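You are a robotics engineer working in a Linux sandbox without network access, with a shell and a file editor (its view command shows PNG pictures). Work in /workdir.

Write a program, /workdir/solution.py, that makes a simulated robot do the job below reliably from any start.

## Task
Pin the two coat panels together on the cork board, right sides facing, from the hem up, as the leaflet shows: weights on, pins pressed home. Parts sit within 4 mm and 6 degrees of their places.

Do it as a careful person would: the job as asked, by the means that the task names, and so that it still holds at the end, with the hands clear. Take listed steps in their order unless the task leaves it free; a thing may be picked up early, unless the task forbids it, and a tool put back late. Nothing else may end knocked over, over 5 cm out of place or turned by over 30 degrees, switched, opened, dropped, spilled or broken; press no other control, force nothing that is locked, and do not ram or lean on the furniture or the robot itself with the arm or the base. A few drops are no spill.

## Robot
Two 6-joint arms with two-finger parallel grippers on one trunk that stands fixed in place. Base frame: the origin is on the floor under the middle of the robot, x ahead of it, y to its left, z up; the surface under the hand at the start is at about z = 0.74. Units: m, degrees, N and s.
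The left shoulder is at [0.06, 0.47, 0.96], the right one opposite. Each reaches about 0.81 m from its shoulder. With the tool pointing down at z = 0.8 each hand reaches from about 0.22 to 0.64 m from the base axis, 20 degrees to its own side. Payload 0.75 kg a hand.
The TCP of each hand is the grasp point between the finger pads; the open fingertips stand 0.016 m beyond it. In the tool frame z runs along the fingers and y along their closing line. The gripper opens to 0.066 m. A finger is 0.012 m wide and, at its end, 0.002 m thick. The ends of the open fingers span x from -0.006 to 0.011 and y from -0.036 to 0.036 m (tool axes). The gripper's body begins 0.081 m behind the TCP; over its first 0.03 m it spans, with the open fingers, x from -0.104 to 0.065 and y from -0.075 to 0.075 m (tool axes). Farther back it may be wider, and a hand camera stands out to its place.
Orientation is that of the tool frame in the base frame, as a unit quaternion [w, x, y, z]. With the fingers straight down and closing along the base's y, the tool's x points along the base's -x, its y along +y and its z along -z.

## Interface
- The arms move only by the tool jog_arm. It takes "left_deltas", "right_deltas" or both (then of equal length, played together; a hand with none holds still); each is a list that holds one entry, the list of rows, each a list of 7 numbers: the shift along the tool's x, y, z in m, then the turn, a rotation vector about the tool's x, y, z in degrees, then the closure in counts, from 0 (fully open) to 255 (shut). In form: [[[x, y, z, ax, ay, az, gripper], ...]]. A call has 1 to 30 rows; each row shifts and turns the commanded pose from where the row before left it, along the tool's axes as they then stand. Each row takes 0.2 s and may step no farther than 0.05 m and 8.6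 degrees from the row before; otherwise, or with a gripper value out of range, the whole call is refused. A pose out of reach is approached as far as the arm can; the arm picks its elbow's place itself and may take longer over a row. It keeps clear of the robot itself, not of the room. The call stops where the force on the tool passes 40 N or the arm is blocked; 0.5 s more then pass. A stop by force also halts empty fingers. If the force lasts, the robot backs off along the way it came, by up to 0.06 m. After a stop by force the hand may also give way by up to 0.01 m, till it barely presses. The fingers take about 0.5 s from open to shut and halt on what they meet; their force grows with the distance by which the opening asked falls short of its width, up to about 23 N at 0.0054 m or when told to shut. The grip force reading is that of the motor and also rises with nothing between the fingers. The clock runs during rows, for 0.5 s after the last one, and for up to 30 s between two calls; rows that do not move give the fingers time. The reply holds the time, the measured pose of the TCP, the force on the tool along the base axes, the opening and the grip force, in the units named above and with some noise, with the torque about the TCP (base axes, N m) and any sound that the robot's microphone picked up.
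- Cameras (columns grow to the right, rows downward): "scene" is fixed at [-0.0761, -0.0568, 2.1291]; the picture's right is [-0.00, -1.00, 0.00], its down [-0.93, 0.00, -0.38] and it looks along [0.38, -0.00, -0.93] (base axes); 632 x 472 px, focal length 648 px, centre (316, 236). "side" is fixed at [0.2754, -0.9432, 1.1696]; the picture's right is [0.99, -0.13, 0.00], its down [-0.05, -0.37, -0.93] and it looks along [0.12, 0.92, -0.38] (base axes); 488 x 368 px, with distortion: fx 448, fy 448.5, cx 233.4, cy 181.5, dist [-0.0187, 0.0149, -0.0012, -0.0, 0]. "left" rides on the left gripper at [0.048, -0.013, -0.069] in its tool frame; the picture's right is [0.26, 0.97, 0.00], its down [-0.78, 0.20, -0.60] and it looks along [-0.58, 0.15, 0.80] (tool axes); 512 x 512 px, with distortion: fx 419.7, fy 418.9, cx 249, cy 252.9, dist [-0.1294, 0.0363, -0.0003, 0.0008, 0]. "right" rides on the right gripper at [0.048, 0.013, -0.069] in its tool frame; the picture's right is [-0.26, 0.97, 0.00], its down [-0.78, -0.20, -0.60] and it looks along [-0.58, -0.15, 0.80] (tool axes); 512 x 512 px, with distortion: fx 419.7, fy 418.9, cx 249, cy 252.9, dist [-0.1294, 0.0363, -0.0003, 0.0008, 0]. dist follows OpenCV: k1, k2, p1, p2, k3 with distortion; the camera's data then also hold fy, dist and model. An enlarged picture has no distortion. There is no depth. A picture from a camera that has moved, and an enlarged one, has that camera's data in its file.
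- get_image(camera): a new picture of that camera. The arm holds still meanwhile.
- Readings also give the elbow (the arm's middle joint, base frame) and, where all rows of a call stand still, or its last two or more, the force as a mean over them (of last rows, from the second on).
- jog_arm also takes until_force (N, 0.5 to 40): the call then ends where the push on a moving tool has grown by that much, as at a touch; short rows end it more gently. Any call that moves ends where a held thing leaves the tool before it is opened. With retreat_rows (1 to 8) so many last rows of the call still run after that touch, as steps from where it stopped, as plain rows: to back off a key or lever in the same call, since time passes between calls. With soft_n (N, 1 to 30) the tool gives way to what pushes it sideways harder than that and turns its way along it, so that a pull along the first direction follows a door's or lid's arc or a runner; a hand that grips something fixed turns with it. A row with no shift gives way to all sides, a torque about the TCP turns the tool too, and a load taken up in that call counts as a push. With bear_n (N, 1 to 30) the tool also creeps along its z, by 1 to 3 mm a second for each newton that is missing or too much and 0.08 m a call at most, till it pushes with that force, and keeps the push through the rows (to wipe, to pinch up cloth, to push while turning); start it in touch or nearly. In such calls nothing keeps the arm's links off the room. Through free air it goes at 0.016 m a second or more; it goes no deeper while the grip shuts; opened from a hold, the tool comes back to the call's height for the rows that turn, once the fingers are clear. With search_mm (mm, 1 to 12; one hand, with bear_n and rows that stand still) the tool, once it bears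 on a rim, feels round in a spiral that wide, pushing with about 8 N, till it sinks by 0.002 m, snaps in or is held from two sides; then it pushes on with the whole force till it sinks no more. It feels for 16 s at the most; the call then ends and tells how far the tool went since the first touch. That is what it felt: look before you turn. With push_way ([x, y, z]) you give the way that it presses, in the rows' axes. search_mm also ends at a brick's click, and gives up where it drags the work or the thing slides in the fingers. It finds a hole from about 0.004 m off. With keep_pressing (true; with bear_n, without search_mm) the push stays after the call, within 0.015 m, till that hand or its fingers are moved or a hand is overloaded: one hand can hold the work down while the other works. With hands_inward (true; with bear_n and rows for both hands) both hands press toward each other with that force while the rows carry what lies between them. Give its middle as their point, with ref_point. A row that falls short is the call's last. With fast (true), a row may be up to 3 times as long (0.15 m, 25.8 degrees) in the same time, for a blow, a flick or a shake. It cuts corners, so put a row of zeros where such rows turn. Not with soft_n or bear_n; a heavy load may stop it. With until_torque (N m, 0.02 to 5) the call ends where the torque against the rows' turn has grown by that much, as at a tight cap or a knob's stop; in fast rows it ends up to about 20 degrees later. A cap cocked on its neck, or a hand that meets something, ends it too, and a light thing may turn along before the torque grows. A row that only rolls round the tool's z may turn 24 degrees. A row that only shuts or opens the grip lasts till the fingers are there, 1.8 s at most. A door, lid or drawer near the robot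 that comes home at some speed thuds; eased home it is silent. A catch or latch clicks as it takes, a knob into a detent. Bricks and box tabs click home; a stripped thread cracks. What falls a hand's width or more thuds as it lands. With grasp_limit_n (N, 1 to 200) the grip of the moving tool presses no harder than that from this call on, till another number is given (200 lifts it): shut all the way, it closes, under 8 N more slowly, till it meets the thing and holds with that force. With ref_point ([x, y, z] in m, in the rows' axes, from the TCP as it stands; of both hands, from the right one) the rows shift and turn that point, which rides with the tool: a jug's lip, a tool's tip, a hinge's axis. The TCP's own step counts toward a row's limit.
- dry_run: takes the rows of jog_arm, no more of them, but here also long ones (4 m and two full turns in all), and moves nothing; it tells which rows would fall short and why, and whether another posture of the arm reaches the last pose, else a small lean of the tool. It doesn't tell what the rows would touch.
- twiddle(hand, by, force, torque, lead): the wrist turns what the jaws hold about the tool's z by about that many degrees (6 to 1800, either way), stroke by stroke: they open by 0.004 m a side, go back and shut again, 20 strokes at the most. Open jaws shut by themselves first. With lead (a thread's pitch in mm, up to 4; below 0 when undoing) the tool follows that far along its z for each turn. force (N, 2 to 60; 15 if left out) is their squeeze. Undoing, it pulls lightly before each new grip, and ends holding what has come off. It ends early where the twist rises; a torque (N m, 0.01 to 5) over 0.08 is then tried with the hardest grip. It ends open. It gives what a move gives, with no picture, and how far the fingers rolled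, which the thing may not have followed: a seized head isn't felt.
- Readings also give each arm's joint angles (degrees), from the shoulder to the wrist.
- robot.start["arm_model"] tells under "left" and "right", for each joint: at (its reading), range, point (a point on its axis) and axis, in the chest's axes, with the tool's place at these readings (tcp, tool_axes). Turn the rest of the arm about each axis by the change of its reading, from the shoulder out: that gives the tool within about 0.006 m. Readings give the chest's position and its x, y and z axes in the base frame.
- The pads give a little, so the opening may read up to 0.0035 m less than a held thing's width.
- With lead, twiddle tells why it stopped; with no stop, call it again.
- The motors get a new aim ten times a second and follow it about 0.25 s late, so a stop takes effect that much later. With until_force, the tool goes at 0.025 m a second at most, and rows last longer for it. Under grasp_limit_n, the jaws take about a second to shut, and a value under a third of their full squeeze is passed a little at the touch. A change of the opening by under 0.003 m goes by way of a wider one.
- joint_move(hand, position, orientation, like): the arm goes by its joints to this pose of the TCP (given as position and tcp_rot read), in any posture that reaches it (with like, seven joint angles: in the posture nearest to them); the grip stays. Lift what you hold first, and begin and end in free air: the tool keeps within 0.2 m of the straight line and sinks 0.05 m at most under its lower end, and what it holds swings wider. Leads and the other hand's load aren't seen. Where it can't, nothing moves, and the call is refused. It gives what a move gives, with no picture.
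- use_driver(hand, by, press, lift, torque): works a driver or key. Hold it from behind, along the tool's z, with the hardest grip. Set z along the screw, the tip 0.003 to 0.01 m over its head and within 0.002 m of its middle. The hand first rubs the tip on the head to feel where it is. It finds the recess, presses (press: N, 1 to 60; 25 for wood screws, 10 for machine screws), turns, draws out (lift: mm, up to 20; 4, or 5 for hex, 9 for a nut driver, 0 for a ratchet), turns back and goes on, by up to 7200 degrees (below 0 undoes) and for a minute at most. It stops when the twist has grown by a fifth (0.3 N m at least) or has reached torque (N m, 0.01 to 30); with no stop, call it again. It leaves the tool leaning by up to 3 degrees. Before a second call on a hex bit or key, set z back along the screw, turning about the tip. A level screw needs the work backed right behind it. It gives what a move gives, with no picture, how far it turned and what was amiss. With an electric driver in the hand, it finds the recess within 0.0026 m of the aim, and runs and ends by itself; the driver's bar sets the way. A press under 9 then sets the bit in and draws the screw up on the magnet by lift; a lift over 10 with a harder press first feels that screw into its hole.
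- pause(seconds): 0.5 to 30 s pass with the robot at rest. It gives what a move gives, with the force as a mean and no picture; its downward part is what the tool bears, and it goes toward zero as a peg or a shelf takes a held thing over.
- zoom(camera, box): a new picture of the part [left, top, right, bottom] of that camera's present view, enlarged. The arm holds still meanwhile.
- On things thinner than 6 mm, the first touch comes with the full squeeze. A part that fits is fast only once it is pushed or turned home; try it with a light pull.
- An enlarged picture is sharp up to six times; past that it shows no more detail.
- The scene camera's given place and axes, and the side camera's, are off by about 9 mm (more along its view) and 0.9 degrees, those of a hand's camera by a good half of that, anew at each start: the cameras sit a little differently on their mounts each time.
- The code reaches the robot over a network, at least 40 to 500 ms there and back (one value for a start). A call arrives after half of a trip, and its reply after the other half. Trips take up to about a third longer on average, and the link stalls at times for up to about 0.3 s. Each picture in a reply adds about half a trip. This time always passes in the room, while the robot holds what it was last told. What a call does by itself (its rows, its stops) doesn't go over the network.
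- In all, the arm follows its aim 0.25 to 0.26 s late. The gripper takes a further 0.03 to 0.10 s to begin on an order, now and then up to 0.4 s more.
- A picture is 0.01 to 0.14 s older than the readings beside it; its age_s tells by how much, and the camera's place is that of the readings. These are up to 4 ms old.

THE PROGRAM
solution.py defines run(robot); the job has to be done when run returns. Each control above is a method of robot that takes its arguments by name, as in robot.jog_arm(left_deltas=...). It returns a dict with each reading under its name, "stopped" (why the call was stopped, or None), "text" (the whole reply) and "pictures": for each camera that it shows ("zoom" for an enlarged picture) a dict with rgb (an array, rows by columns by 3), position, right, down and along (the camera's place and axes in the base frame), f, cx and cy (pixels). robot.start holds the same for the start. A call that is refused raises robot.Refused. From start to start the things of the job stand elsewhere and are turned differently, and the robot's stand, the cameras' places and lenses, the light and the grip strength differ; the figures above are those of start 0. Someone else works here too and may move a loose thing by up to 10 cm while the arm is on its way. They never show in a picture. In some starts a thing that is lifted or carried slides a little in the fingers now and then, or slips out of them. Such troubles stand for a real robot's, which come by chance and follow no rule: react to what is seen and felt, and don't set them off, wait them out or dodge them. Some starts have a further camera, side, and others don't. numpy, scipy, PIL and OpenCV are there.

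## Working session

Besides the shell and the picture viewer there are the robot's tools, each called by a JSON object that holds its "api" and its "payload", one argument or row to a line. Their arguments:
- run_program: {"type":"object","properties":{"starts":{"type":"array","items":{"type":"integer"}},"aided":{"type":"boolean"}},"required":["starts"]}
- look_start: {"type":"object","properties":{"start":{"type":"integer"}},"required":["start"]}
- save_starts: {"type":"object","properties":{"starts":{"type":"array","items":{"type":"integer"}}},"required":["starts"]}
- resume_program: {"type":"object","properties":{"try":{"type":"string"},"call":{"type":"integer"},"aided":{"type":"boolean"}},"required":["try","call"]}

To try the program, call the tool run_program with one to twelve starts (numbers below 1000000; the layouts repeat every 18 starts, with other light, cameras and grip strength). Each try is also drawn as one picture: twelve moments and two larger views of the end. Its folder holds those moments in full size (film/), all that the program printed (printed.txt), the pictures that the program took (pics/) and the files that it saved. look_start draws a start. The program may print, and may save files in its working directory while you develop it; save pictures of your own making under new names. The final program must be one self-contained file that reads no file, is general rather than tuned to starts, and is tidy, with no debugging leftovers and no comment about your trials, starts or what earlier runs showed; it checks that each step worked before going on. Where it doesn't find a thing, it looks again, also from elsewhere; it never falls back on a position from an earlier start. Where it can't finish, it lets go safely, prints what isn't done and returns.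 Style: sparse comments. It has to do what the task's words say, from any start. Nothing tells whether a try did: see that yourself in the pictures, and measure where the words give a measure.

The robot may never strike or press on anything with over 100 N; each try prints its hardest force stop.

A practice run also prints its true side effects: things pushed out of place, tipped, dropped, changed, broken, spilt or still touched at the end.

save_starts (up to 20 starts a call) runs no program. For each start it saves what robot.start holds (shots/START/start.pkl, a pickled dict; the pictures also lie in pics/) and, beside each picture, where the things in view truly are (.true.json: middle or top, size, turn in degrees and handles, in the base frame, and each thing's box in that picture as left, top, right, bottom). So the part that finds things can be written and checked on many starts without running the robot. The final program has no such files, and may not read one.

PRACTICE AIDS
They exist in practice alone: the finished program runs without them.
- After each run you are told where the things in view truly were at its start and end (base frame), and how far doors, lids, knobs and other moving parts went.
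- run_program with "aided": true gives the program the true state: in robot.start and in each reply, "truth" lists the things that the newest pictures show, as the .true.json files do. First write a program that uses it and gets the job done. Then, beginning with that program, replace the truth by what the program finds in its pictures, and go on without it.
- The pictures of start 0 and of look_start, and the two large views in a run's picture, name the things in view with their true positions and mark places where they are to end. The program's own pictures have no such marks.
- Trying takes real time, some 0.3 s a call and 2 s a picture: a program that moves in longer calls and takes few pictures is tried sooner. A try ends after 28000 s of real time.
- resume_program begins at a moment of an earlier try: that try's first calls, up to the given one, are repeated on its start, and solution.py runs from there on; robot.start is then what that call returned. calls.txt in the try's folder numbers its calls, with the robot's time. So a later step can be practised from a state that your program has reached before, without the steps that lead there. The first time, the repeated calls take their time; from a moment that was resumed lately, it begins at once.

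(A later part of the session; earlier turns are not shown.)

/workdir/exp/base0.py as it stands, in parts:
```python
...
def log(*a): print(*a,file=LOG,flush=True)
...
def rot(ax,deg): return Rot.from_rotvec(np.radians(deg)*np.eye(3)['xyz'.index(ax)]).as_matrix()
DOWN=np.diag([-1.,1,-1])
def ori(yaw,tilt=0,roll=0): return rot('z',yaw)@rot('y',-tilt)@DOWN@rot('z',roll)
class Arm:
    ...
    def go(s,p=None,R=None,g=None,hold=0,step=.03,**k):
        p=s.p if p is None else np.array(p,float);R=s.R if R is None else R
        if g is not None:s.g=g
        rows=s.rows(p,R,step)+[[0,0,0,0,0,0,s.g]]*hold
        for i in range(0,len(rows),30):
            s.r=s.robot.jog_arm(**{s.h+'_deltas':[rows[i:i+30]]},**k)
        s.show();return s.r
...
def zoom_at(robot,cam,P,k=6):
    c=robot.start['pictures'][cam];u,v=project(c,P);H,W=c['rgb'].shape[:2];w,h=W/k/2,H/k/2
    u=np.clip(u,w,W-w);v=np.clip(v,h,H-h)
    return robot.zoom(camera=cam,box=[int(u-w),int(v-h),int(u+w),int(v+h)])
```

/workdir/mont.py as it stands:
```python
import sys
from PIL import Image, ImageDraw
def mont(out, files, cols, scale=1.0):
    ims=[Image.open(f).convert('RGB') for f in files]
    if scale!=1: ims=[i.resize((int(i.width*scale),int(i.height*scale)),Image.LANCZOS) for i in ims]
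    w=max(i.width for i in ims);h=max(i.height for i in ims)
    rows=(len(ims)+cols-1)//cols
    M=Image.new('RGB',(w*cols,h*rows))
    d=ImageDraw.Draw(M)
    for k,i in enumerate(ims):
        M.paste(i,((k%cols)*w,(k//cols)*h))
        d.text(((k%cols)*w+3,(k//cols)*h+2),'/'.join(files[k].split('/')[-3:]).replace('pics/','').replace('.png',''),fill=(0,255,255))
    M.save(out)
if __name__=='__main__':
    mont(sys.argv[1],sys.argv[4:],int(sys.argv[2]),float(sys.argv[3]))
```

```bash
cd /workdir; D=$(ls -d runs/* | tail -1); ls $D; cat $D/log.txt; ls $D/pics | grep png | tr '\n' ' '; python3 mont.py tmp/a.png 4 1 $(ls $D/pics/*.png | grep -v /000_ | head -8)
```

```text
calls.txt
film
film.png
log.txt
pics
printed.txt
solution.py
right 3.4 cmd [ 0.4742 -0.5529  1.0693] err mm [-1.4  2.3  2.1] rot [ 0.8 -0.3  0.4] F [-8.0, 1.1, -4.1] [-5.8, 15.1, 0.0, 68.7, -11.4, 100.5, 19.1] 0.0 18.5 None
right 9.1 cmd [ 0.4742 -0.5529  1.0693] err mm [-1.5  0.1  2.3] rot [ 0.6 -0.4  0.3] F [-1.9, 0.2, 0.3] [-5.9, 15.2, 0.0, 68.5, -11.6, 100.5, 109.0] 0.0119 0.1 None
right 12.4 cmd [ 0.4742 -0.5529  1.0693] err mm [-1.2 -0.   1.9] rot [ 0.6 -0.4  0.3] F [1.2, 0.3, 1.9] [-6.0, 15.2, 0.0, 68.5, -11.6, 100.4, 109.0] 0.0191 0.1 None
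right 13.6 cmd [ 0.4742 -0.5529  1.0693] err mm [-1.1 -0.   1.6] rot [ 0.6 -0.4  0.3] F [1.8, 0.9, 2.7] [-6.0, 15.2, 0.0, 68.6, -11.5, 100.3, 109.0] 0.027 0.1 None
right 15.2 cmd [ 0.4742 -0.5529  1.0693] err mm [-0.9 -0.   1.3] rot [ 0.7 -0.5  0.3] F [2.2, 0.0, 2.3] [-6.0, 15.2, 0.0, 68.6, -11.5, 100.2, 109.0] 0.04 0.1 None
right 17.0 cmd [ 0.4742 -0.5529  1.0693] err mm [-1.7 -0.   1.4] rot [ 0.8 -0.2  0.3] F [-7.8, 1.4, -3.8] [-6.0, 15.2, 0.0, 68.6, -11.5, 100.5, 109.0] 0.0531 0.0 None
right 18.2 cmd [ 0.4742 -0.5529  1.0693] err mm [-1.5 -0.   1.4] rot [ 0.8 -0.2  0.3] F [-1.7, 0.3, 0.3] [-6.0, 15.3, 0.0, 68.6, -11.5, 100.5, 109.0] 0.0661 0.0 None
right 19.3 cmd [ 0.4742 -0.5529  1.0693] err mm [-1.2 -0.8  1.5] rot [ 0.5 -0.1  0.3] F [-1.2, 0.4, 0.7] [-6.0, 15.3, 0.0, 68.6, -11.7, 100.4, 109.0] 0.0531 0.0 None
right 20.6 cmd [ 0.4742 -0.5529  1.0693] err mm [-1.  -0.8  1.3] rot [ 0.6 -0.3  0.3] F [2.1, -0.4, 2.2] [-6.0, 15.3, 0.0, 68.6, -11.7, 100.4, 109.0] 0.04 0.0 None
right 22.4 cmd [ 0.4742 -0.5529  1.0693] err mm [-1.  -0.7  1.1] rot [ 0.6 -0.1  0.3] F [-0.3, 0.9, 1.5] [-6.0, 15.3, 0.0, 68.6, -11.6, 100.4, 109.0] 0.027 0.1 None
right 24.1 cmd [ 0.4742 -0.5529  1.0693] err mm [-1.  -0.6  1. ] rot [ 0.6 -0.1  0.3] F [-0.3, 0.3, 0.3] [-6.0, 15.3, 0.0, 68.6, -11.6, 100.3, 109.0] 0.0139 0.0 None
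right 25.4 cmd [ 0.4742 -0.5529  1.0693] err mm [-1.  -0.6  0.9] rot [ 0.6 -0.1  0.3] F [-1.0, -0.4, 0.4] [-6.0, 15.3, 0.0, 68.6, -11.6, 100.3, 109.0] 0.0061 0.1 None
right 27.4 cmd [ 0.4742 -0.5529  1.0693] err mm [-1.  -0.6  0.8] rot [ 0.6 -0.1  0.3] F [-0.7, 0.5, 0.7] [-6.0, 15.3, 0.0, 68.6, -11.6, 100.3, 109.0] 0.0061 0.0 None
right 29.5 cmd [ 0.4742 -0.5529  1.0693] err mm [-0.9 -0.6  0.7] rot [ 0.6 -0.1  0.3] F [-1.5, 0.4, 0.3] [-6.0, 15.3, 0.0, 68.6, -11.6, 100.3, 109.0] 0.0061 0.0 None
right 31.6 cmd [ 0.4742 -0.5529  1.0693] err mm [-0.9 -0.6  0.6] rot [ 0.6 -0.1  0.3] F [-0.4, -0.1, -0.1] [-6.0, 15.3, 0.0, 68.6, -11.6, 100.3, 109.0] 0.0061 0.3 None
right 33.6 cmd [ 0.4742 -0.5529  1.0693] err mm [-0.9 -0.6  0.5] rot [ 0.6 -0.1  0.3] F [-0.9, 0.6, -0.7] [-6.0, 15.4, 0.0, 68.6, -11.6, 100.3, 109.0] 0.0061 0.0 None
right 35.6 cmd [ 0.4742 -0.5529  1.0693] err mm [-0.7 -0.5  0.2] rot [ 0.6 -0.1  0.3] F [0.0, -0.6, 1.0] [-6.0, 15.4, 0.0, 68.6, -11.6, 100.3, 109.0] 0.0061 0.2 None
right 37.7 cmd [ 0.4742 -0.5529  1.0693] err mm [-0.7 -0.5  0.1] rot [ 0.6 -0.1  0.3] F [-1.3, 0.3, 1.4] [-6.0, 15.4, 0.0, 68.6, -11.6, 100.3, 109.0] 0.0061 0.1 None
right 42.4 cmd [ 0.4  -0.3   0.85] err mm [ 4.3 -0.3  8.2] rot [ 0.2 -1.  -0.5] F [0.0, 0.5, 3.3] [26.4, 15.4, 0.0, 110.4, -0.4, 53.2, -2.9] 0.0061 0.0 None
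right 43.8 cmd [ 0.4  -0.3   0.85] err mm [4.1 0.1 7.3] rot [ 0.2 -1.  -0.3] F [0.5, -0.4, 2.1] [26.5, 15.5, 0.0, 110.5, -0.4, 53.1, -3.1] 0.0061 0.2 None
right 45.3 cmd [ 0.4  -0.3   0.85] err mm [3.9 0.1 7. ] rot [ 0.3 -1.  -0.2] F [-0.5, -0.9, 2.1] [26.5, 15.5, 0.0, 110.5, -0.4, 53.1, -3.1] 0.0061 0.0 None
right 46.7 cmd [ 0.4  -0.3   0.85] err mm [3.7 0.2 6.8] rot [ 0.1 -0.9 -0.2] F [-0.4, -0.8, 1.9] [26.5, 15.5, 0.0, 110.5, -0.4, 53.0, -3.1] 0.0061 0.2 None
right 48.2 cmd [ 0.4  -0.3   0.85] err mm [3.4 0.1 6.7] rot [ 0.1 -0.9 -0.2] F [-0.8, -1.1, 1.9] [26.5, 15.5, 0.0, 110.6, -0.4, 53.0, -3.1] 0.0061 0.0 None
right 49.6 cmd [ 0.4  -0.3   0.85] err mm [3.2 0.1 6.5] rot [ 0.1 -0.9 -0.2] F [-0.7, -0.6, 1.5] [26.5, 15.6, 0.0, 110.6, -0.4, 53.0, -3.1] 0.0061 0.1 None
right 52.3 cmd [ 0.5  -0.1   0.85] err mm [-1.7 -4.5  2.1] rot [-0.5  0.  -0.3] F [-4.9, -3.9, 3.5] [40.0, 30.2, 0.0, 103.7, 5.7, -3.6, -5.9] 0.0061 0.1 None
right 53.7 cmd [ 0.5  -0.1   0.85] err mm [-0.7 -3.5  2.5] rot [-0.3 -0.2 -0.2] F [-4.8, -3.0, 2.3] [40.0, 30.3, 0.0, 103.5, 6.4, -3.7, -6.5] 0.0061 0.1 None
right 55.1 cmd [ 0.5  -0.1   0.85] err mm [-0.5 -3.1  2.7] rot [-0.3 -0.2 -0.2] F [-4.2, -4.2, 2.2] [40.0, 30.3, 0.0, 103.5, 6.4, -3.7, -6.5] 0.0061 0.1 None
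right 56.6 cmd [ 0.5  -0.1   0.85] err mm [-0.7 -2.8  3. ] rot [-0.3 -0.2 -0.3] F [-4.1, -3.4, 2.0] [40.0, 30.3, 0.0, 103.4, 6.3, -3.7, -6.5] 0.0061 0.0 None
right 58.0 cmd [ 0.5  -0.1   0.85] err mm [-0.6 -2.5  3.2] rot [-0.3 -0.2 -0.2] F [-4.6, -2.9, 2.4] [40.0, 30.4, 0.0, 103.3, 6.3, -3.7, -6.5] 0.0061 0.0 None
right 59.5 cmd [ 0.5  -0.1   0.85] err mm [-0.4 -2.3  3.3] rot [-0.3 -0.3 -0.2] F [-3.4, -2.2, 3.0] [40.1, 30.4, 0.0, 103.3, 6.3, -3.7, -6.5] 0.0061 0.1 None
right 61.8 cmd [0.66 0.03 0.83] err mm [-15.2 -13.5   4.5] rot [-0.9  0.3  0. ] F [-13.2, -10.9, 2.3] [39.7, 70.2, 0.0, 30.8, 0.0, 23.9, -0.6] 0.0061 0.0 None
right 63.2 cmd [0.66 0.03 0.83] err mm [-14.9 -13.6   4.8] rot [-0.8  0.4  0.1] F [-12.1, -9.0, 2.3] [39.7, 70.2, 0.0, 30.7, 0.1, 24.0, -0.6] 0.0061 0.1 None
right 64.7 cmd [0.66 0.03 0.83] err mm [-14.7 -13.6   5. ] rot [-0.8  0.4  0.1] F [-10.9, -8.7, 2.4] [39.7, 70.2, 0.0, 30.6, 0.1, 24.0, -0.6] 0.0061 0.0 None
right 66.2 cmd [0.66 0.03 0.83] err mm [-14.4 -13.8   5. ] rot [-0.8  0.3  0.1] F [-10.5, -7.2, 2.2] [39.7, 70.3, 0.0, 30.5, 0.1, 24.0, -0.6] 0.0061 0.1 None
right 67.6 cmd [0.66 0.03 0.83] err mm [-14.2 -13.9   5. ] rot [-0.8  0.3  0.1] F [-9.0, -5.4, 1.7] [39.7, 70.3, 0.0, 30.5, 0.1, 24.0, -0.6] 0.0061 0.0 None
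right 69.0 cmd [0.66 0.03 0.83] err mm [-14.1 -13.9   4.9] rot [-0.7  0.3 -0. ] F [-8.5, -5.5, 1.5] [39.7, 70.3, 0.0, 30.4, 0.1, 24.0, -0.6] 0.0061 0.0 None
right 73.5 cmd [ 0.35 -0.4   0.83] err mm [-11.   -7.9   1. ] rot [-0.1  0.5  0. ] F [6.1, 2.6, -3.8] [11.8, 26.4, 0.0, 107.8, 1.0, 81.5, 1.3] 0.0061 0.0 None
right 74.9 cmd [ 0.35 -0.4   0.83] err mm [-11.8  -9.1   1.2] rot [-0.3  0.8  0. ] F [5.4, 1.3, -3.8] [11.8, 26.4, 0.0, 107.9, 0.9, 81.6, 1.3] 0.0061 0.0 None
right 76.4 cmd [ 0.35 -0.4   0.83] err mm [-12.   -9.2   1.4] rot [-0.3  0.8  0. ] F [4.4, 1.0, -3.3] [11.7, 26.3, 0.0, 107.9, 0.9, 81.6, 1.3] 0.0061 0.1 None
right 77.8 cmd [ 0.35 -0.4   0.83] err mm [-12.6  -9.6   1.7] rot [-0.4  1.   0.1] F [4.3, 2.0, -3.0] [11.7, 26.3, 0.0, 107.9, 0.9, 81.8, 1.2] 0.0061 0.1 None
right 79.2 cmd [ 0.35 -0.4   0.83] err mm [-12.7  -9.7   1.8] rot [-0.4  1.   0.1] F [3.7, 1.1, -3.3] [11.7, 26.2, 0.0, 108.0, 0.9, 81.8, 1.2] 0.0061 0.0 None
right 80.7 cmd [ 0.35 -0.4   0.83] err mm [-12.8  -9.8   2. ] rot [-0.3  1.   0.1] F [4.0, 1.0, -3.0] [11.7, 26.2, 0.0, 108.0, 0.9, 81.8, 1.2] 0.0061 0.0 None
right 83.8 cmd [ 0.65 -0.4   0.83] err mm [-15.7 -10.1  10.2] rot [-0.1  0.3  0.1] F [-13.6, -1.6, -0.4] [6.0, 55.8, 0.0, 41.7, -0.1, 82.9, -4.2] 0.0061 0.0 None
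right 85.2 cmd [ 0.65 -0.4   0.83] err mm [-14.5 -10.1  10.6] rot [-0.   0.2  0.1] F [-12.5, -1.0, -0.4] [6.0, 56.0, 0.0, 41.4, 0.0, 82.9, -4.2] 0.0061 0.1 None
right 86.7 cmd [ 0.65 -0.4   0.83] err mm [-14.3 -10.1  10.6] rot [-0.   0.2  0.1] F [-10.8, -1.2, 0.1] [5.9, 56.0, 0.0, 41.3, 0.0, 82.9, -4.2] 0.0061 0.0 None
right 88.1 cmd [ 0.65 -0.4   0.83] err mm [-14.2 -10.2  10.6] rot [-0.   0.2  0.1] F [-9.6, -0.6, 1.6] [5.9, 56.0, 0.0, 41.3, 0.0, 82.9, -4.2] 0.0061 0.0 None
right 89.6 cmd [ 0.65 -0.4   0.83] err mm [-14.1 -10.2  10.5] rot [-0.   0.2  0.1] F [-8.8, -0.3, 1.4] [5.9, 56.0, 0.0, 41.3, 0.0, 82.9, -4.2] 0.0061 0.1 None
right 91.0 cmd [ 0.65 -0.4   0.83] err mm [-14.  -10.3  10.4] rot [-0.   0.2  0.1] F [-8.3, -1.2, 1.0] [5.9, 56.1, 0.0, 41.2, 0.0, 82.9, -4.2] 0.0061 0.0 None
000_left.png 000_right.png 000_scene.png 000_side.png 002_zoom.png 003_zoom.png 004_zoom.png 007_zoom.png 008_zoom.png 009_zoom.png 010_right.png 013_right.png 016_right.png 022_right.png 024_right.png 
```

View /workdir/tmp/a.png

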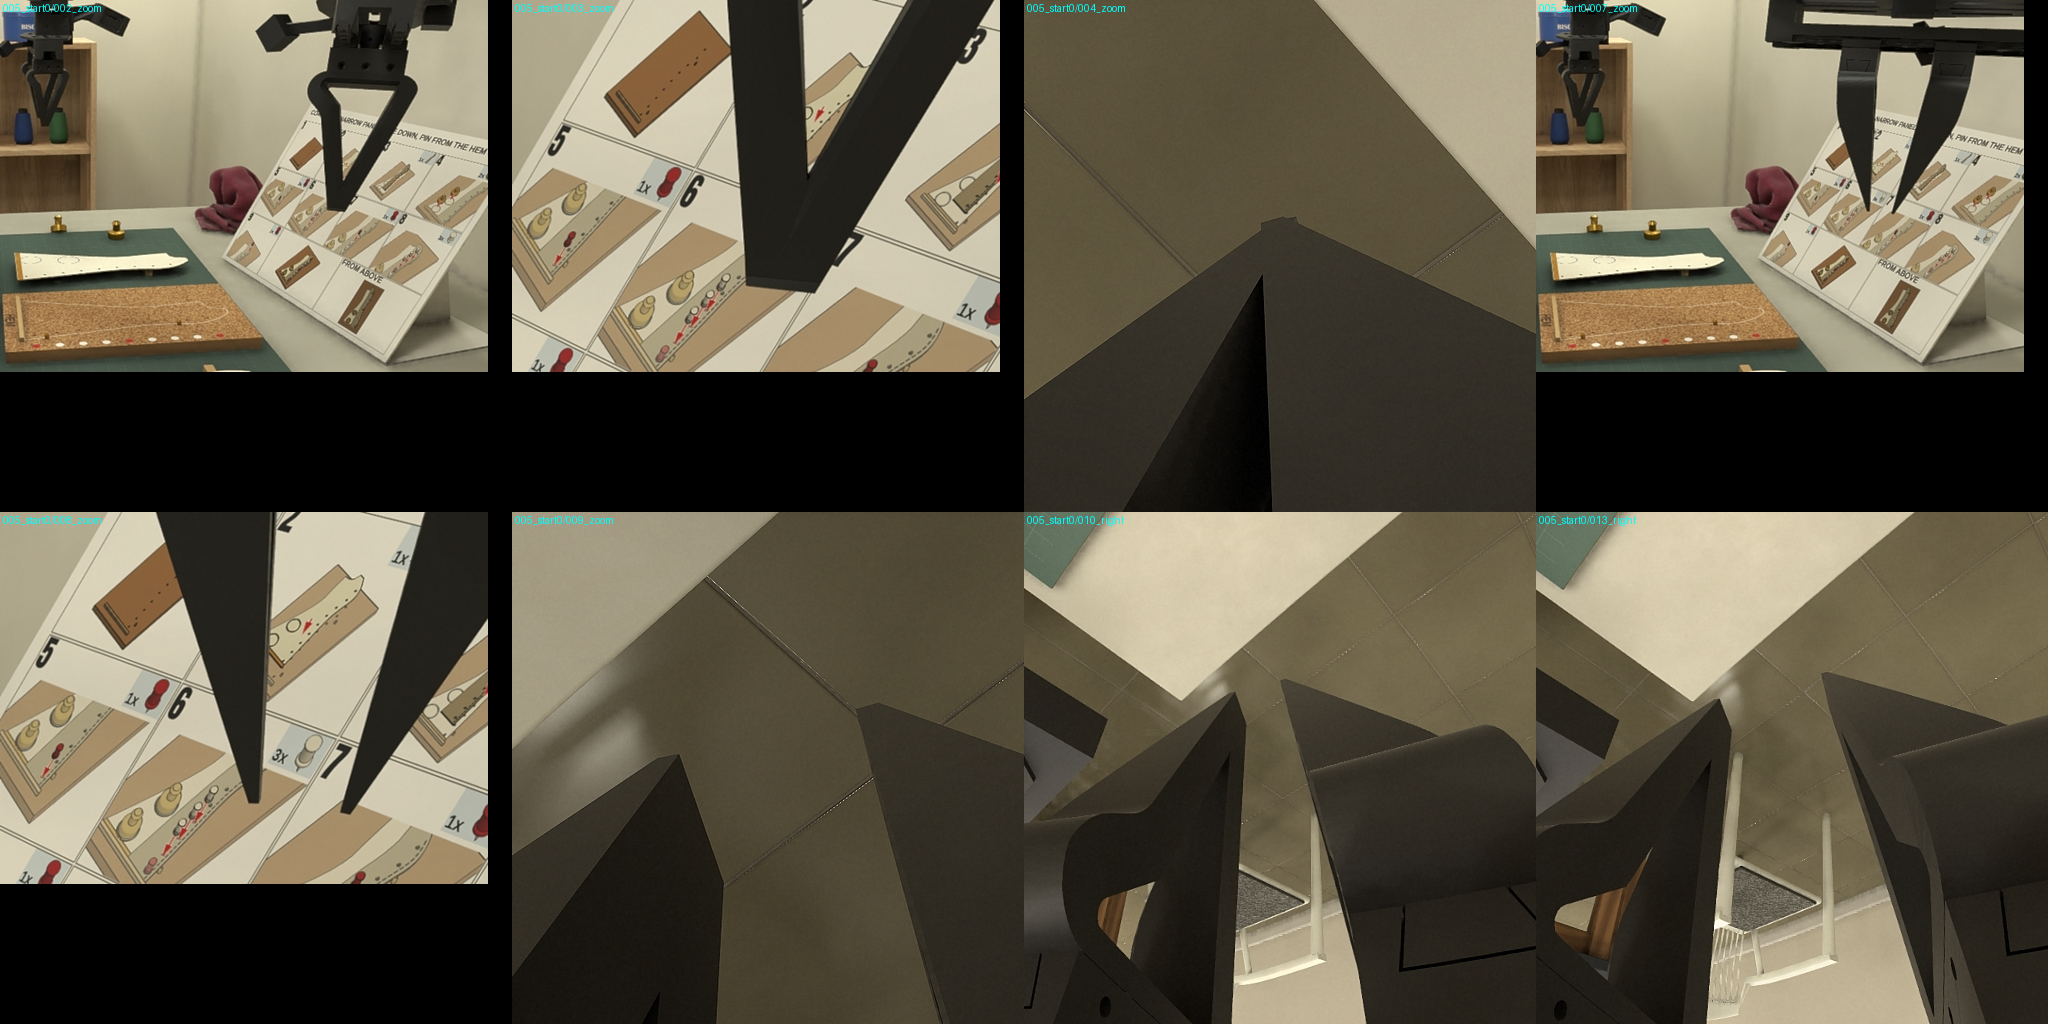

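```bash
cd /workdir; cat >> exp/base0.py <<'E'
SH={'left':np.array([.06,.47,.96]),'right':np.array([.06,-.47,.96])}
L1,L2,L3,BEND=.30594,.3,.1998,11.31
SIGN={'left':np.array([-1,1,1,-1,1,-1.]),'right':np.ones(6)}
def joints(r,h): return np.delete(np.array(r[h+'_joint angles']),2)*SIGN[h]
def like(q,h): return [float(v) for v in np.insert(q*SIGN[h],2,0)]
def chain(h,q):
    R1=rot('z',q[0]);E=SH[h]+R1@rot('y',q[1]+BEND)[:,2]*L1
    Rf=R1@rot('y',q[1]+q[2]);W=E+Rf[:,2]*L2
    R5=Rf@rot('z',q[3]);R=R5@rot('y',q[4])@rot('z',q[5])
    return W+R[:,2]*L3,R,np.array([SH[h],SH[h],E,W,W,W]),np.array([[0,0,1],R1[:,1],R1[:,1],Rf[:,2],R5[:,1],R[:,2]])
def ik(h,p,R):
    w=p-R[:,2]*L3-SH[h];d=np.linalg.norm(w)
    if d>L1+L2-.004: return None
    a1=np.degrees(np.arctan2(w[1],w[0]))
    b=np.degrees(np.arccos((d*d-L1*L1-L2*L2)/(2*L1*L2)))
    u=np.degrees(np.arccos(w[2]/d)-np.arccos((d*d+L1*L1-L2*L2)/(2*d*L1)))
    M=(rot('z',a1)@rot('y',u+b)).T@R
    a6=np.degrees(np.arccos(np.clip(M[2,2],-1,1)));a5=np.degrees(np.arctan2(M[1,2],M[0,2]));a7=np.degrees(np.arctan2(M[2,1],-M[2,0]))
    if abs(a5)>100: a5-=180*np.sign(a5);a7-=180*np.sign(a7);a6=-a6
    q=np.array([a1,u-BEND,b+BEND,a5,a6,a7])
    if q[1]>68 or q[4]>122 or abs(q[5])>170 or q[2]>150: return None
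    return q
E
cat exp/base0.py - > solution.py <<'E'
def run(robot):
    D=dict(start=robot.start,zooms=[],hand=[])
    B=np.array([t for t in robot.start['truth'] if t['name']=='pinning board'][0]['centre']);B[2]=.773
    def park(h): robot.joint_move(hand=h,position=[0.2,0.72*(1 if h=='left' else -1),1.0],orientation=[0,0,1,0])
    park('left');park('right')
    D['scene']=robot.get_image(camera='scene')
    for y in np.arange(-.39,.4,.13):
        for x in (-.12,0,.12):
            D['zooms'].append(zoom_at(robot,'scene',B+[x,y,0],6)['pictures']['zoom'])
    rng=np.random.default_rng(1)
    for h,n in(('right',60),('left',30)):
        k=0
        while k<n:
            s=1 if h=='left' else -1
            yaw=rng.uniform(-180,180);tilt=rng.uniform(-40,35);R=ori(yaw,tilt)
            look=B+[rng.uniform(-.1,.1),rng.uniform(-.05,.05) if k<n*.6 else s*rng.uniform(0.1,.35),0]
            ax=R@np.array([-.4,.1*s,.9])
            if ax[2]>-.45: continue
            cam=look-ax*rng.uniform(.17,.22)/-ax[2]
            p=cam-R@[.048,0,-.069]
            q=ik(h,p,R)
            if q is None or p[2]<.87 or p[0]<.3: continue
            x=Rot.from_matrix(R).as_quat()
            try: r=robot.joint_move(hand=h,position=list(map(float,p)),orientation=[float(v) for v in x[[3,0,1,2]]],like=like(q,h))
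            except robot.Refused as e: log('refused',e);k+=1;continue
            pic=robot.get_image(camera=h)['pictures'][h]
            D['hand'].append(dict(h=h,p=p,R=R,q=q,r=r,pic=pic));k+=1
            log(h,r['clock'],q.round(1),(joints(r,h)-q).round(1),r['stopped'])
        park(h)
    pickle.dump(D,open('data.pkl','wb'))
    A=Arm(robot,'right');A.p=B+[-.1,-.125,.08];A.R=DOWN
    A.r=robot.joint_move(hand='right',position=list(map(float,A.p)),orientation=[0,0,1,0])
    A.go(B+[-.1,-.125,.012],g=255,hold=2)
    for i in range(9): A.go(A.p+[0,.005,0])
E
```

```text
(no output)
```

{"api": "run_program", "payload": {
  "starts": [0,9,14],
  "aided": true
}}

```text
start 0: the program ran to its end; ended at 314 s after 217 calls; force stops 0; side effects: none; picture: runs/006_start0/film.png
truly, at the start (base frame, m): trial side panel middle [0.443, 0.176, 0.764], turned -90.0 degrees; trial front panel middle [0.443, -0.229, 0.764], turned 90.0 degrees; brass cloth weight middle [0.392, 0.411, 0.762], turned 128.0 degrees; brass cloth weight middle [0.496, 0.348, 0.765], turned -176.0 degrees; push pin middle [0.33, -0.353, 0.768], turned -90.0 degrees; push pin middle [0.297, -0.408, 0.754], turned -176.0 degrees; push pin middle [0.36, -0.314, 0.754], turned 72.0 degrees; push pin middle [0.381, -0.463, 0.754], turned 99.0 degrees; push pin middle [0.415, -0.324, 0.754], turned 121.0 degrees; push pin middle [0.498, -0.461, 0.754], turned -70.0 degrees; push pin middle [0.501, -0.312, 0.754], turned 114.0 degrees; push pin middle [0.537, -0.436, 0.754], turned 64.0 degrees; push pin middle [0.584, -0.38, 0.754], turned 54.0 degrees; pinning board middle [0.44, -0.04, 0.761], turned -90.0 degrees; seam kit board middle [0.44, -0.04, 0.752],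 turned -90.0 degrees
truly, at the end (base frame, m): trial side panel middle [0.443, 0.176, 0.764], turned -90.0 degrees; trial front panel middle [0.443, -0.229, 0.764], turned 90.0 degrees; brass cloth weight middle [0.392, 0.411, 0.762], turned 128.0 degrees; brass cloth weight middle [0.496, 0.348, 0.765], turned -176.0 degrees; push pin middle [0.33, -0.353, 0.768], turned -90.0 degrees; push pin middle [0.297, -0.408, 0.754], turned -176.0 degrees; push pin middle [0.36, -0.314, 0.754], turned 72.0 degrees; push pin middle [0.381, -0.463, 0.754], turned 99.0 degrees; push pin middle [0.415, -0.324, 0.754], turned 121.0 degrees; push pin middle [0.498, -0.461, 0.754], turned -70.0 degrees; push pin middle [0.501, -0.312, 0.754], turned 114.0 degrees; push pin middle [0.537, -0.436, 0.754], turned 64.0 degrees; push pin middle [0.584, -0.38, 0.754], turned 54.0 degrees; seam kit board middle [0.44, -0.04, 0.752], turned -90.0 degrees; pinning board middle [0.44, -0.04, 0.761], turned -90.0 degrees

start 9: the program ran to its end; ended at 264 s after 217 calls; force stops 0; side effects: seam cork is still touched; picture: runs/006_start9/film.png
truly, at the start (base frame, m): trial side panel middle [0.493, 0.226, 0.764], turned -90.0 degrees; trial front panel middle [0.493, -0.179, 0.764], turned 90.0 degrees; brass cloth weight middle [0.373, 0.416, 0.765], turned 146.0 degrees; brass cloth weight middle [0.55, 0.362, 0.765], turned 50.0 degrees; push pin middle [0.378, -0.254, 0.755], turned -143.0 degrees; push pin middle [0.304, -0.34, 0.745], turned 171.0 degrees; push pin middle [0.422, -0.241, 0.755], turned 131.0 degrees; push pin middle [0.465, -0.382, 0.755], turned -54.0 degrees; push pin middle [0.452, -0.27, 0.755], turned 61.0 degrees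; push pin middle [0.505, -0.348, 0.768], turned -90.0 degrees; push pin middle [0.53, -0.303, 0.768], turned -90.0 degrees; push pin middle [0.536, -0.378, 0.755], turned 115.0 degrees; push pin middle [0.56, -0.259, 0.755], turned 78.0 degrees; seam kit board middle [0.49, 0.01, 0.752], turned -90.0 degrees; pinning board middle [0.49, 0.01, 0.761], turned -90.0 degrees
truly, at the end (base frame, m): trial side panel middle [0.493, 0.226, 0.764], turned -90.0 degrees; trial front panel middle [0.493, -0.179, 0.764], turned 90.0 degrees; brass cloth weight middle [0.373, 0.416, 0.765], turned 146.0 degrees; brass cloth weight middle [0.55, 0.362, 0.765], turned 50.0 degrees; push pin middle [0.378, -0.254, 0.755], turned -143.0 degrees; push pin middle [0.304, -0.34, 0.745], turned 171.0 degrees; push pin middle [0.422, -0.241, 0.755], turned 131.0 degrees; push pin middle [0.465, -0.382, 0.755], turned -54.0 degrees; push pin middle [0.452, -0.27, 0.755], turned 61.0 degrees; push pin middle [0.505, -0.348, 0.768], turned -90.0 degrees; push pin middle [0.53, -0.303, 0.768], turned -90.0 degrees; push pin middle [0.536, -0.378, 0.755], turned 115.0 degrees; push pin middle [0.56, -0.259, 0.755], turned 78.0 degrees; seam kit board middle [0.49, 0.01, 0.752], turned -90.0 degrees; pinning board middle [0.492, 0.015, 0.761], turned -91.0 degrees

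start 14: the program ran to its end; ended at 324 s after 217 calls; force stops 0; side effects: seam cork is still touched; picture: runs/006_start14/film.png
truly, at the start (base frame, m): trial side panel middle [0.443, 0.276, 0.764], turned -90.0 degrees; trial front panel middle [0.443, -0.129, 0.764], turned 90.0 degrees; brass cloth weight middle [0.388, 0.458, 0.765], turned 127.0 degrees; brass cloth weight middle [0.459, 0.457, 0.765], turned -79.0 degrees; push pin middle [0.293, -0.28, 0.754], turned 90.0 degrees; push pin middle [0.358, -0.366, 0.754], turned 18.0 degrees; push pin middle [0.38, -0.253, 0.768], turned -90.0 degrees; push pin middle [0.432, -0.34, 0.754], turned -6.0 degrees; push pin middle [0.418, -0.208, 0.754], turned 119.0 degrees; push pin middle [0.471, -0.325, 0.754], turned -58.0 degrees; push pin middle [0.477, -0.234, 0.768], turned -79.0 degrees; push pin middle [0.575, -0.335, 0.755], turned -30.0 degrees; push pin middle [0.515, -0.223, 0.754], turned 119.0 degrees; pinning board middle [0.44, 0.06, 0.761], turned -90.0 degrees; seam kit board middle [0.44, 0.06, 0.752], turned -90.0 degrees
truly, at the end (base frame, m): trial side panel middle [0.443, 0.276, 0.764], turned -90.0 degrees; trial front panel middle [0.443, -0.129, 0.764], turned 90.0 degrees; brass cloth weight middle [0.388, 0.458, 0.765], turned 127.0 degrees; brass cloth weight middle [0.459, 0.457, 0.765], turned -79.0 degrees; push pin middle [0.293, -0.28, 0.754], turned 90.0 degrees; push pin middle [0.358, -0.366, 0.754], turned 18.0 degrees; push pin middle [0.38, -0.253, 0.768], turned -90.0 degrees; push pin middle [0.432, -0.34, 0.754], turned -6.0 degrees; push pin middle [0.418, -0.208, 0.754], turned 119.0 degrees; push pin middle [0.471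, -0.325, 0.754], turned -58.0 degrees; push pin middle [0.477, -0.234, 0.768], turned -79.0 degrees; push pin middle [0.575, -0.335, 0.755], turned -30.0 degrees; push pin middle [0.515, -0.223, 0.754], turned 119.0 degrees; seam kit board middle [0.44, 0.06, 0.752], turned -90.0 degrees; pinning board middle [0.442, 0.066, 0.761], turned -91.0 degrees
```

```bash
cd /workdir; ls runs; D=$(ls -d runs/* | tail -1); head -12 $D/log.txt; grep refused $D/log.txt; tail -10 $D/log.txt
```

```text
002_start0
004_start0
005_start0
006_start0
006_start14
006_start9
right 13.7 [ 48.4  38.4  58.2   0.3  82.8 -32.6] [-0.1  0.4  0.6 -0.1 -0.1  0.2] None
right 15.6 [ 46.8  11.4 101.8   2.4  42.9  -5.5] [ 0.1  2.7 -0.5 -0.2  0.8 -0.3] None
right 17.0 [ 53.   25.8  86.1   5.5  49.6 -15.8] [-0.1  0.2  0.6 -0.4  0.2  0.2] None
right 19.8 [ 41.   44.1  60.5  32.   56.7 115.1] [ 0.2  0.3  0.8 -0.4 -0.2 -0.5] None
right 21.9 [ 53.8  26.6  82.3 -11.3  50.3  28.3] [-0.1  2.9 -0.2  0.3  0.4  0.2] None
right 23.8 [ 51.1  51.6  40.1   2.8  83.9 -32.7] [ 0.1  0.4  0.8 -0.1 -0.2  0.1] None
right 26.6 [  53.5   47.4   51.5   -2.6   68.4 -168.3] [-0.1  3.2 -0.2  0.   0.3  0.2] None
right 31.5 [ 49.4  54.2  36.3  13.4  76.8 132.7] [ 0.2  0.6  0.4 -0.2 -0.  -0.4] None
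right 36.2 [  47.4   60.1   32.6  -15.9   57.8 -149.9] [ 0.1  0.7  0.6  0.3 -0.3  0.1] None
right 41.3 [ 53.5  28.9  90.    8.6  23.2 167.9] [-0.1  2.9 -0.2 -0.2  0.3 -0.3] None
right 43.7 [ 70.   21.8  94.8 -32.3  43.1  62.7] [-0.3  2.7 -0.3  0.8 -0.2 -0.3] None
right 46.5 [ 40.7  39.4  56.4  15.7  80.6 -78.2] [ 0.3  0.2  0.9 -0.4 -0.4  0.5] None
right 255.8 cmd [ 0.39  -0.115  0.785] err mm [-0.7 -2.3 -1.6] rot [-0.5  0.3  0.3] F [0.7, 1.0, 2.5] [47.0, 39.6, 0.0, 85.0, -0.1, 55.9, 46.7] 0.0 25.9 None
right 256.7 cmd [ 0.39  -0.11   0.785] err mm [-1.8 -4.7 -4.7] rot [-0.6  0.5  0.3] F [-4.9, -6.0, 0.9] [47.3, 40.3, 0.0, 84.3, 0.0, 56.2, 47.0] 0.0 26.2 None
right 257.5 cmd [ 0.39  -0.105  0.785] err mm [-1.5 -5.2 -4.5] rot [-0.6  0.3  0.3] F [-5.5, -6.4, 1.5] [47.6, 40.9, 0.0, 83.2, 0.0, 56.7, 47.3] 0.0 25.7 None
right 258.4 cmd [ 0.39  -0.1    0.785] err mm [-1.8 -5.2 -5. ] rot [-0.6  0.3  0.3] F [-5.0, -6.2, 1.9] [48.0, 41.4, 0.0, 82.1, 0.0, 57.3, 47.7] 0.0 25.9 None
right 259.2 cmd [ 0.39  -0.095  0.785] err mm [-2.1 -4.9 -4.7] rot [-0.6  0.3  0.3] F [-4.6, -6.1, 0.6] [48.5, 42.1, 0.0, 80.8, 0.0, 57.9, 48.2] 0.0 25.7 None
right 260.1 cmd [ 0.39  -0.09   0.785] err mm [-1.4 -4.8 -5.2] rot [-0.6  0.3  0.3] F [-4.5, -5.5, 2.1] [48.8, 42.8, 0.0, 79.4, 0.0, 58.6, 48.5] 0.0 25.6 None
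right 260.9 cmd [ 0.39  -0.085  0.785] err mm [-1.4 -5.2 -4.7] rot [-0.6  0.3  0.3] F [-5.6, -6.2, 1.9] [49.2, 43.3, 0.0, 78.3, 0.0, 59.2, 48.8] 0.0 25.9 None
right 261.7 cmd [ 0.39  -0.08   0.785] err mm [-0.7 -6.1 -5.8] rot [-0.8  0.6  0.1] F [-5.4, -8.5, 3.3] [49.4, 44.3, 0.0, 76.7, -0.1, 60.1, 49.3] 0.0 25.4 None
right 262.6 cmd [ 0.39  -0.075  0.785] err mm [-0.1 -9.8 -5.9] rot [-1.1  0.8 -0.2] F [-8.9, -13.1, 4.4] [49.5, 44.8, 0.0, 75.7, -0.2, 60.9, 49.7] 0.0 25.5 None
right 263.4 cmd [ 0.39  -0.07   0.785] err mm [ 1.  -9.3 -5.9] rot [-1.3  0.6 -0.3] F [-5.9, -12.0, 2.7] [49.9, 45.6, 0.0, 74.1, -0.3, 61.7, 50.2] 0.0 25.8 None
```

```bash
cd /workdir; cat > src/a_geom.py <<'E'
"""Pins two coat panels together on the cork board, following the leaflet."""
import cv2
import numpy as np
from scipy import ndimage
from scipy.optimize import least_squares
from scipy.spatial.transform import Rotation

X, Y, Z = np.eye(3)
DOWN = np.diag([-1.0, 1.0, -1.0])


# ---------------------------------------------------------------- geometry

def mm(*values):
    return np.array(values, float) / 1000


def norm(v):
    return np.linalg.norm(v, axis=-1)


def unit(v):
    return v / np.maximum(norm(v), 1e-12)[..., None]


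def wrap(degrees):
    return (degrees + 180) % 360 - 180


def heading(v):
    return np.degrees(np.arctan2(v[1], v[0]))


def angle(a, b):
    return np.degrees(np.arccos(np.clip(unit(a) @ unit(b), -1, 1)))


def spin(vector):
    return cv2.Rodrigues(np.array(vector, float))[0]


def turn_of(matrix):
    return Rotation.from_matrix(matrix[:3, :3]).as_rotvec()


def rot(axis, degrees):
    return spin(np.radians(degrees) * axis)


def swing(a, b):
    """The shortest rotation that takes direction a to direction b."""
    return rot(unit(np.cross(a, b)), angle(a, b))


def frame(position=(0, 0, 0), rotation=np.eye(3)):
    pose = np.eye(4)
    pose[:3, :3], pose[:3, 3] = rotation, position
    return pose


def inv(pose):
    return frame(-pose[:3, :3].T @ pose[:3, 3], pose[:3, :3].T)


def apply(pose, points):
    return np.asarray(points, float) @ pose[:3, :3].T + pose[:3, 3]


def shifted(pose, by):
    return frame(pose[:3, 3] + by, pose[:3, :3])


def twisted(pose, twist):
    return frame(pose[:3, 3] + twist[:3], spin(twist[3:]) @ pose[:3, :3])


def twist_between(a, b):
    return np.r_[b[:3, 3] - a[:3, 3], turn_of(b[:3, :3] @ a[:3, :3].T)]


def placing(point, at, rotation):
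    """The pose with this rotation that puts its own point at a given place."""
    return frame(at - rotation @ point, rotation)


def lean(yaw, tilt=0):
    """Tool axes with the fingers tilted from the vertical toward the heading yaw."""
    return rot(Z, yaw) @ rot(Y, -tilt) @ DOWN


def lift(points, z=0.0):
    points = np.asarray(points, float)
    return np.concatenate([points[..., :2], np.broadcast_to(z, points.shape[:-1])[..., None]], -1)


def rectangle(x0, x1, y0, y1):
    return np.array([[x0, y0], [x1, y0], [x1, y1], [x0, y1]], float)


def walk(polygon, step):
    """Points along an anticlockwise polygon, with their outward normals."""
    edges = np.roll(polygon, -1, 0) - polygon
    ends = np.cumsum(norm(edges))
    s = np.arange(step / 2, ends[-1], step)
    i = np.searchsorted(ends, s)
    along = unit(edges)[i]
    points = polygon[i] + edges[i] - along * (ends[i] - s)[:, None]
    return lift(points), lift(np.c_[along[:, 1], -along[:, 0]])


def outside(polygon, points):
    """Signed distance of points from a polygon, positive outside."""
    contour = (polygon * 1000).astype(np.float32)
    return np.array([-cv2.pointPolygonTest(contour, (float(p[0] * 1000), float(p[1] * 1000)), True)
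                     for p in np.atleast_2d(points)]) / 1000


# ---------------------------------------------------------------- pictures

class View:
    """A picture with its lens; pose is the best estimate of where the camera was."""

    def __init__(self, picture):
        self.rgb = np.asarray(picture["rgb"], np.float32)
        self.grey = self.rgb.mean(2)
        self.size = np.array(self.grey.shape[::-1])
        self.f = np.array([picture["f"], picture.get("fy", picture["f"])], float)
        self.c = np.array([picture["cx"], picture["cy"]], float) - 0.5
        self.dist = np.array(picture.get("dist", np.zeros(5)), float)
        u, _, vt = np.linalg.svd(np.c_[picture["right"], picture["down"], picture["along"]])
        self.given = frame(picture["position"], u @ vt)
        self.pose = self.given

    def bend(self, xy):
        k1, k2, p1, p2, k3 = self.dist
        x, y = xy[..., 0], xy[..., 1]
        r2 = np.minimum(x * x + y * y, 1.5)
        k = 1 + r2 * (k1 + r2 * (k2 + r2 * k3))
        return np.stack([x * k + 2 * p1 * x * y + p2 * (r2 + 2 * x * x),
                         y * k + p1 * (r2 + 2 * y * y) + 2 * p2 * x * y], -1)

    def project(self, points, pose=None):
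        local = apply(inv(self.pose if pose is None else pose), points)
        xy = np.clip(local[..., :2] / np.maximum(local[..., 2:], 1e-6), -4, 4)
        return (self.bend(xy) if self.dist.any() else xy) * self.f + self.c

    def rays(self, pixels):
        seen = xy = (np.asarray(pixels, float) - self.c) / self.f
        for _ in range(8 if self.dist.any() else 0):
            xy = xy + seen - self.bend(xy)
        return unit(lift(xy, 1.0)) @ self.pose[:3, :3].T

    def ground(self, pixels, z):
        rays, eye = self.rays(pixels), self.pose[:3, 3]
        return eye + rays * ((z - eye[2]) / rays[..., 2:])

    def shows(self, pixels, margin=2):
        return ((pixels >= margin) & (pixels <= self.size - 1 - margin)).all(-1)

    def pixel_size(self, points):
        return norm(points - self.pose[:3, 3]) / self.f[0]


def sample(image, pixels):
    flat = np.asarray(pixels, np.float32).reshape(-1, pixels.shape[-2], 2)
    values = cv2.remap(image, flat, None, cv2.INTER_LINEAR, borderMode=cv2.BORDER_REPLICATE)
    return values.reshape(pixels.shape[:-1] + image.shape[2:])


def blur(image, sigma):
    return cv2.GaussianBlur(image, (0, 0), sigma)


def peaks(profiles):
    """Sub-sample place and height of the maximum of each row."""
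    i = profiles[:, 1:-1].argmax(1) + 1
    a, b, c = (profiles[np.arange(len(i)), i + k] for k in (-1, 0, 1))
    return i + np.clip((a - c) / (2 * np.minimum(a - 2 * b + c, -1e-9)), -1, 1), b
E
cat > exp/ortho.py <<'E'
import sys,pickle; sys.path.insert(0,'src')
from a_geom import *
np.set_printoptions(precision=2,suppress=True,linewidth=200)
def green(rgb):
    r,g,b=np.moveaxis(blur(rgb,.7),2,0); return (g-r)/(g+r+10)
def calib(D):
    B=np.array([t for t in D['start']['truth'] if t['name']=='pinning board'][0]['centre']);B[2]=0
    V=[View(z) for z in D['zooms']];full=View(D['scene']['pictures']['scene'])
    pb,nb=walk(rectangle(-.165,.165,-.095,.095),.004);pm,nm=walk(rectangle(-.18,.18,-.44,.44),.006)
    N=np.r_[nb,nm];sg=np.r_[np.ones(len(pb)),-np.ones(len(pm))]
    pose=full.pose
    for views,rng in(([full],.03),([full],.012),(V,.005),(V,.002),(V,.0012)):
        P=np.r_[pb,pm]+B
        front=((pose[:3,3]-P)*N).sum(1)>0
        P[:,2]=np.where(sg>0,np.where(front,.749,.773),.749)
        obs=[]
        for v in views:
            s=np.linspace(-rng,rng,61);px=v.project(P[:,None]+N[:,None]*s[:,None],pose);ok=v.shows(px).all(1)
            if rng>.004: pr=ndimage.gaussian_filter1d(sample(green(v.rgb),px),2,order=1)*sg[:,None]
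            else:
                pr=-ndimage.gaussian_filter1d(sample(v.rgb[...,0].copy(),px),5,order=1,mode='nearest')*sg[:,None]; ok&=~(front&(sg<0))
            i,h=peaks(pr);q=P+N*np.interp(i,np.arange(61),s)[:,None]
            obs.append((v,ok,v.project(q,pose)[ok]))
        def res(x):
            out=[]
            for v,ok,px in obs:
                v.pose=twisted(full.given,x);out.append(((v.ground(px,P[ok,2:])-P[ok])*N[ok]).sum(1))
            return np.r_[np.concatenate(out)/(rng/8),x[:3]/.01,x[3:]/.02]
        r=least_squares(res,twist_between(full.given,pose),loss='soft_l1',x_scale=.01);pose=twisted(full.given,r.x)
    print('cam err',r.x[:3]*1000,np.degrees(r.x[3:]),'res mm',np.median(abs(r.fun))*rng/8*1000, full.dist)
    for v in V:v.pose=pose
    return B,V
def ortho(V,B,x0,x1,y0,y1,z,s):
    xs=np.arange(x1,x0,-s);ys=np.arange(y1,y0,-s)
    P=np.stack([*np.meshgrid(xs,ys,indexing='ij'),np.full((len(xs),len(ys)),z)],-1)+B
    acc=np.zeros(P.shape,np.float32);w=np.zeros(P.shape[:2],np.float32)+1e-6
    for v in V:
        px=v.project(P);k=np.clip(np.minimum(px,v.size-1-px).min(-1),0,40).astype(np.float32)
        if k.any(): acc+=sample(v.rgb,px)*k[...,None];w+=k
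    return acc/w[...,None]
if __name__=='__main__':
    for s in(0,9,14):
        D=pickle.load(open(f'runs/006_start{s}/data.pkl','rb'));B,V=calib(D)
        if s==14: cv2.imwrite('tmp/a.png',ortho(V,B,-.2,.2,-.46,.46,.749,.0005)[...,::-1])
E
python3 exp/ortho.py
```

```text
cam err [-13.21  -3.98   8.21] [-0.03 -0.06  0.33] res mm 0.29798823651728396 [0. 0. 0. 0. 0.]
cam err [  4.04 -14.79   4.9 ] [ 0.19  0.44 -0.07] res mm 0.31191082355158656 [0. 0. 0. 0. 0.]
cam err [6.66 0.34 2.73] [-0.35 -0.42 -0.92] res mm 0.1896110297748277 [0. 0. 0. 0. 0.][ WARN:0@8.713] global loadsave.cpp:1063 imwrite_ Unsupported depth image for selected encoder is fallbacked to CV_8U.
```

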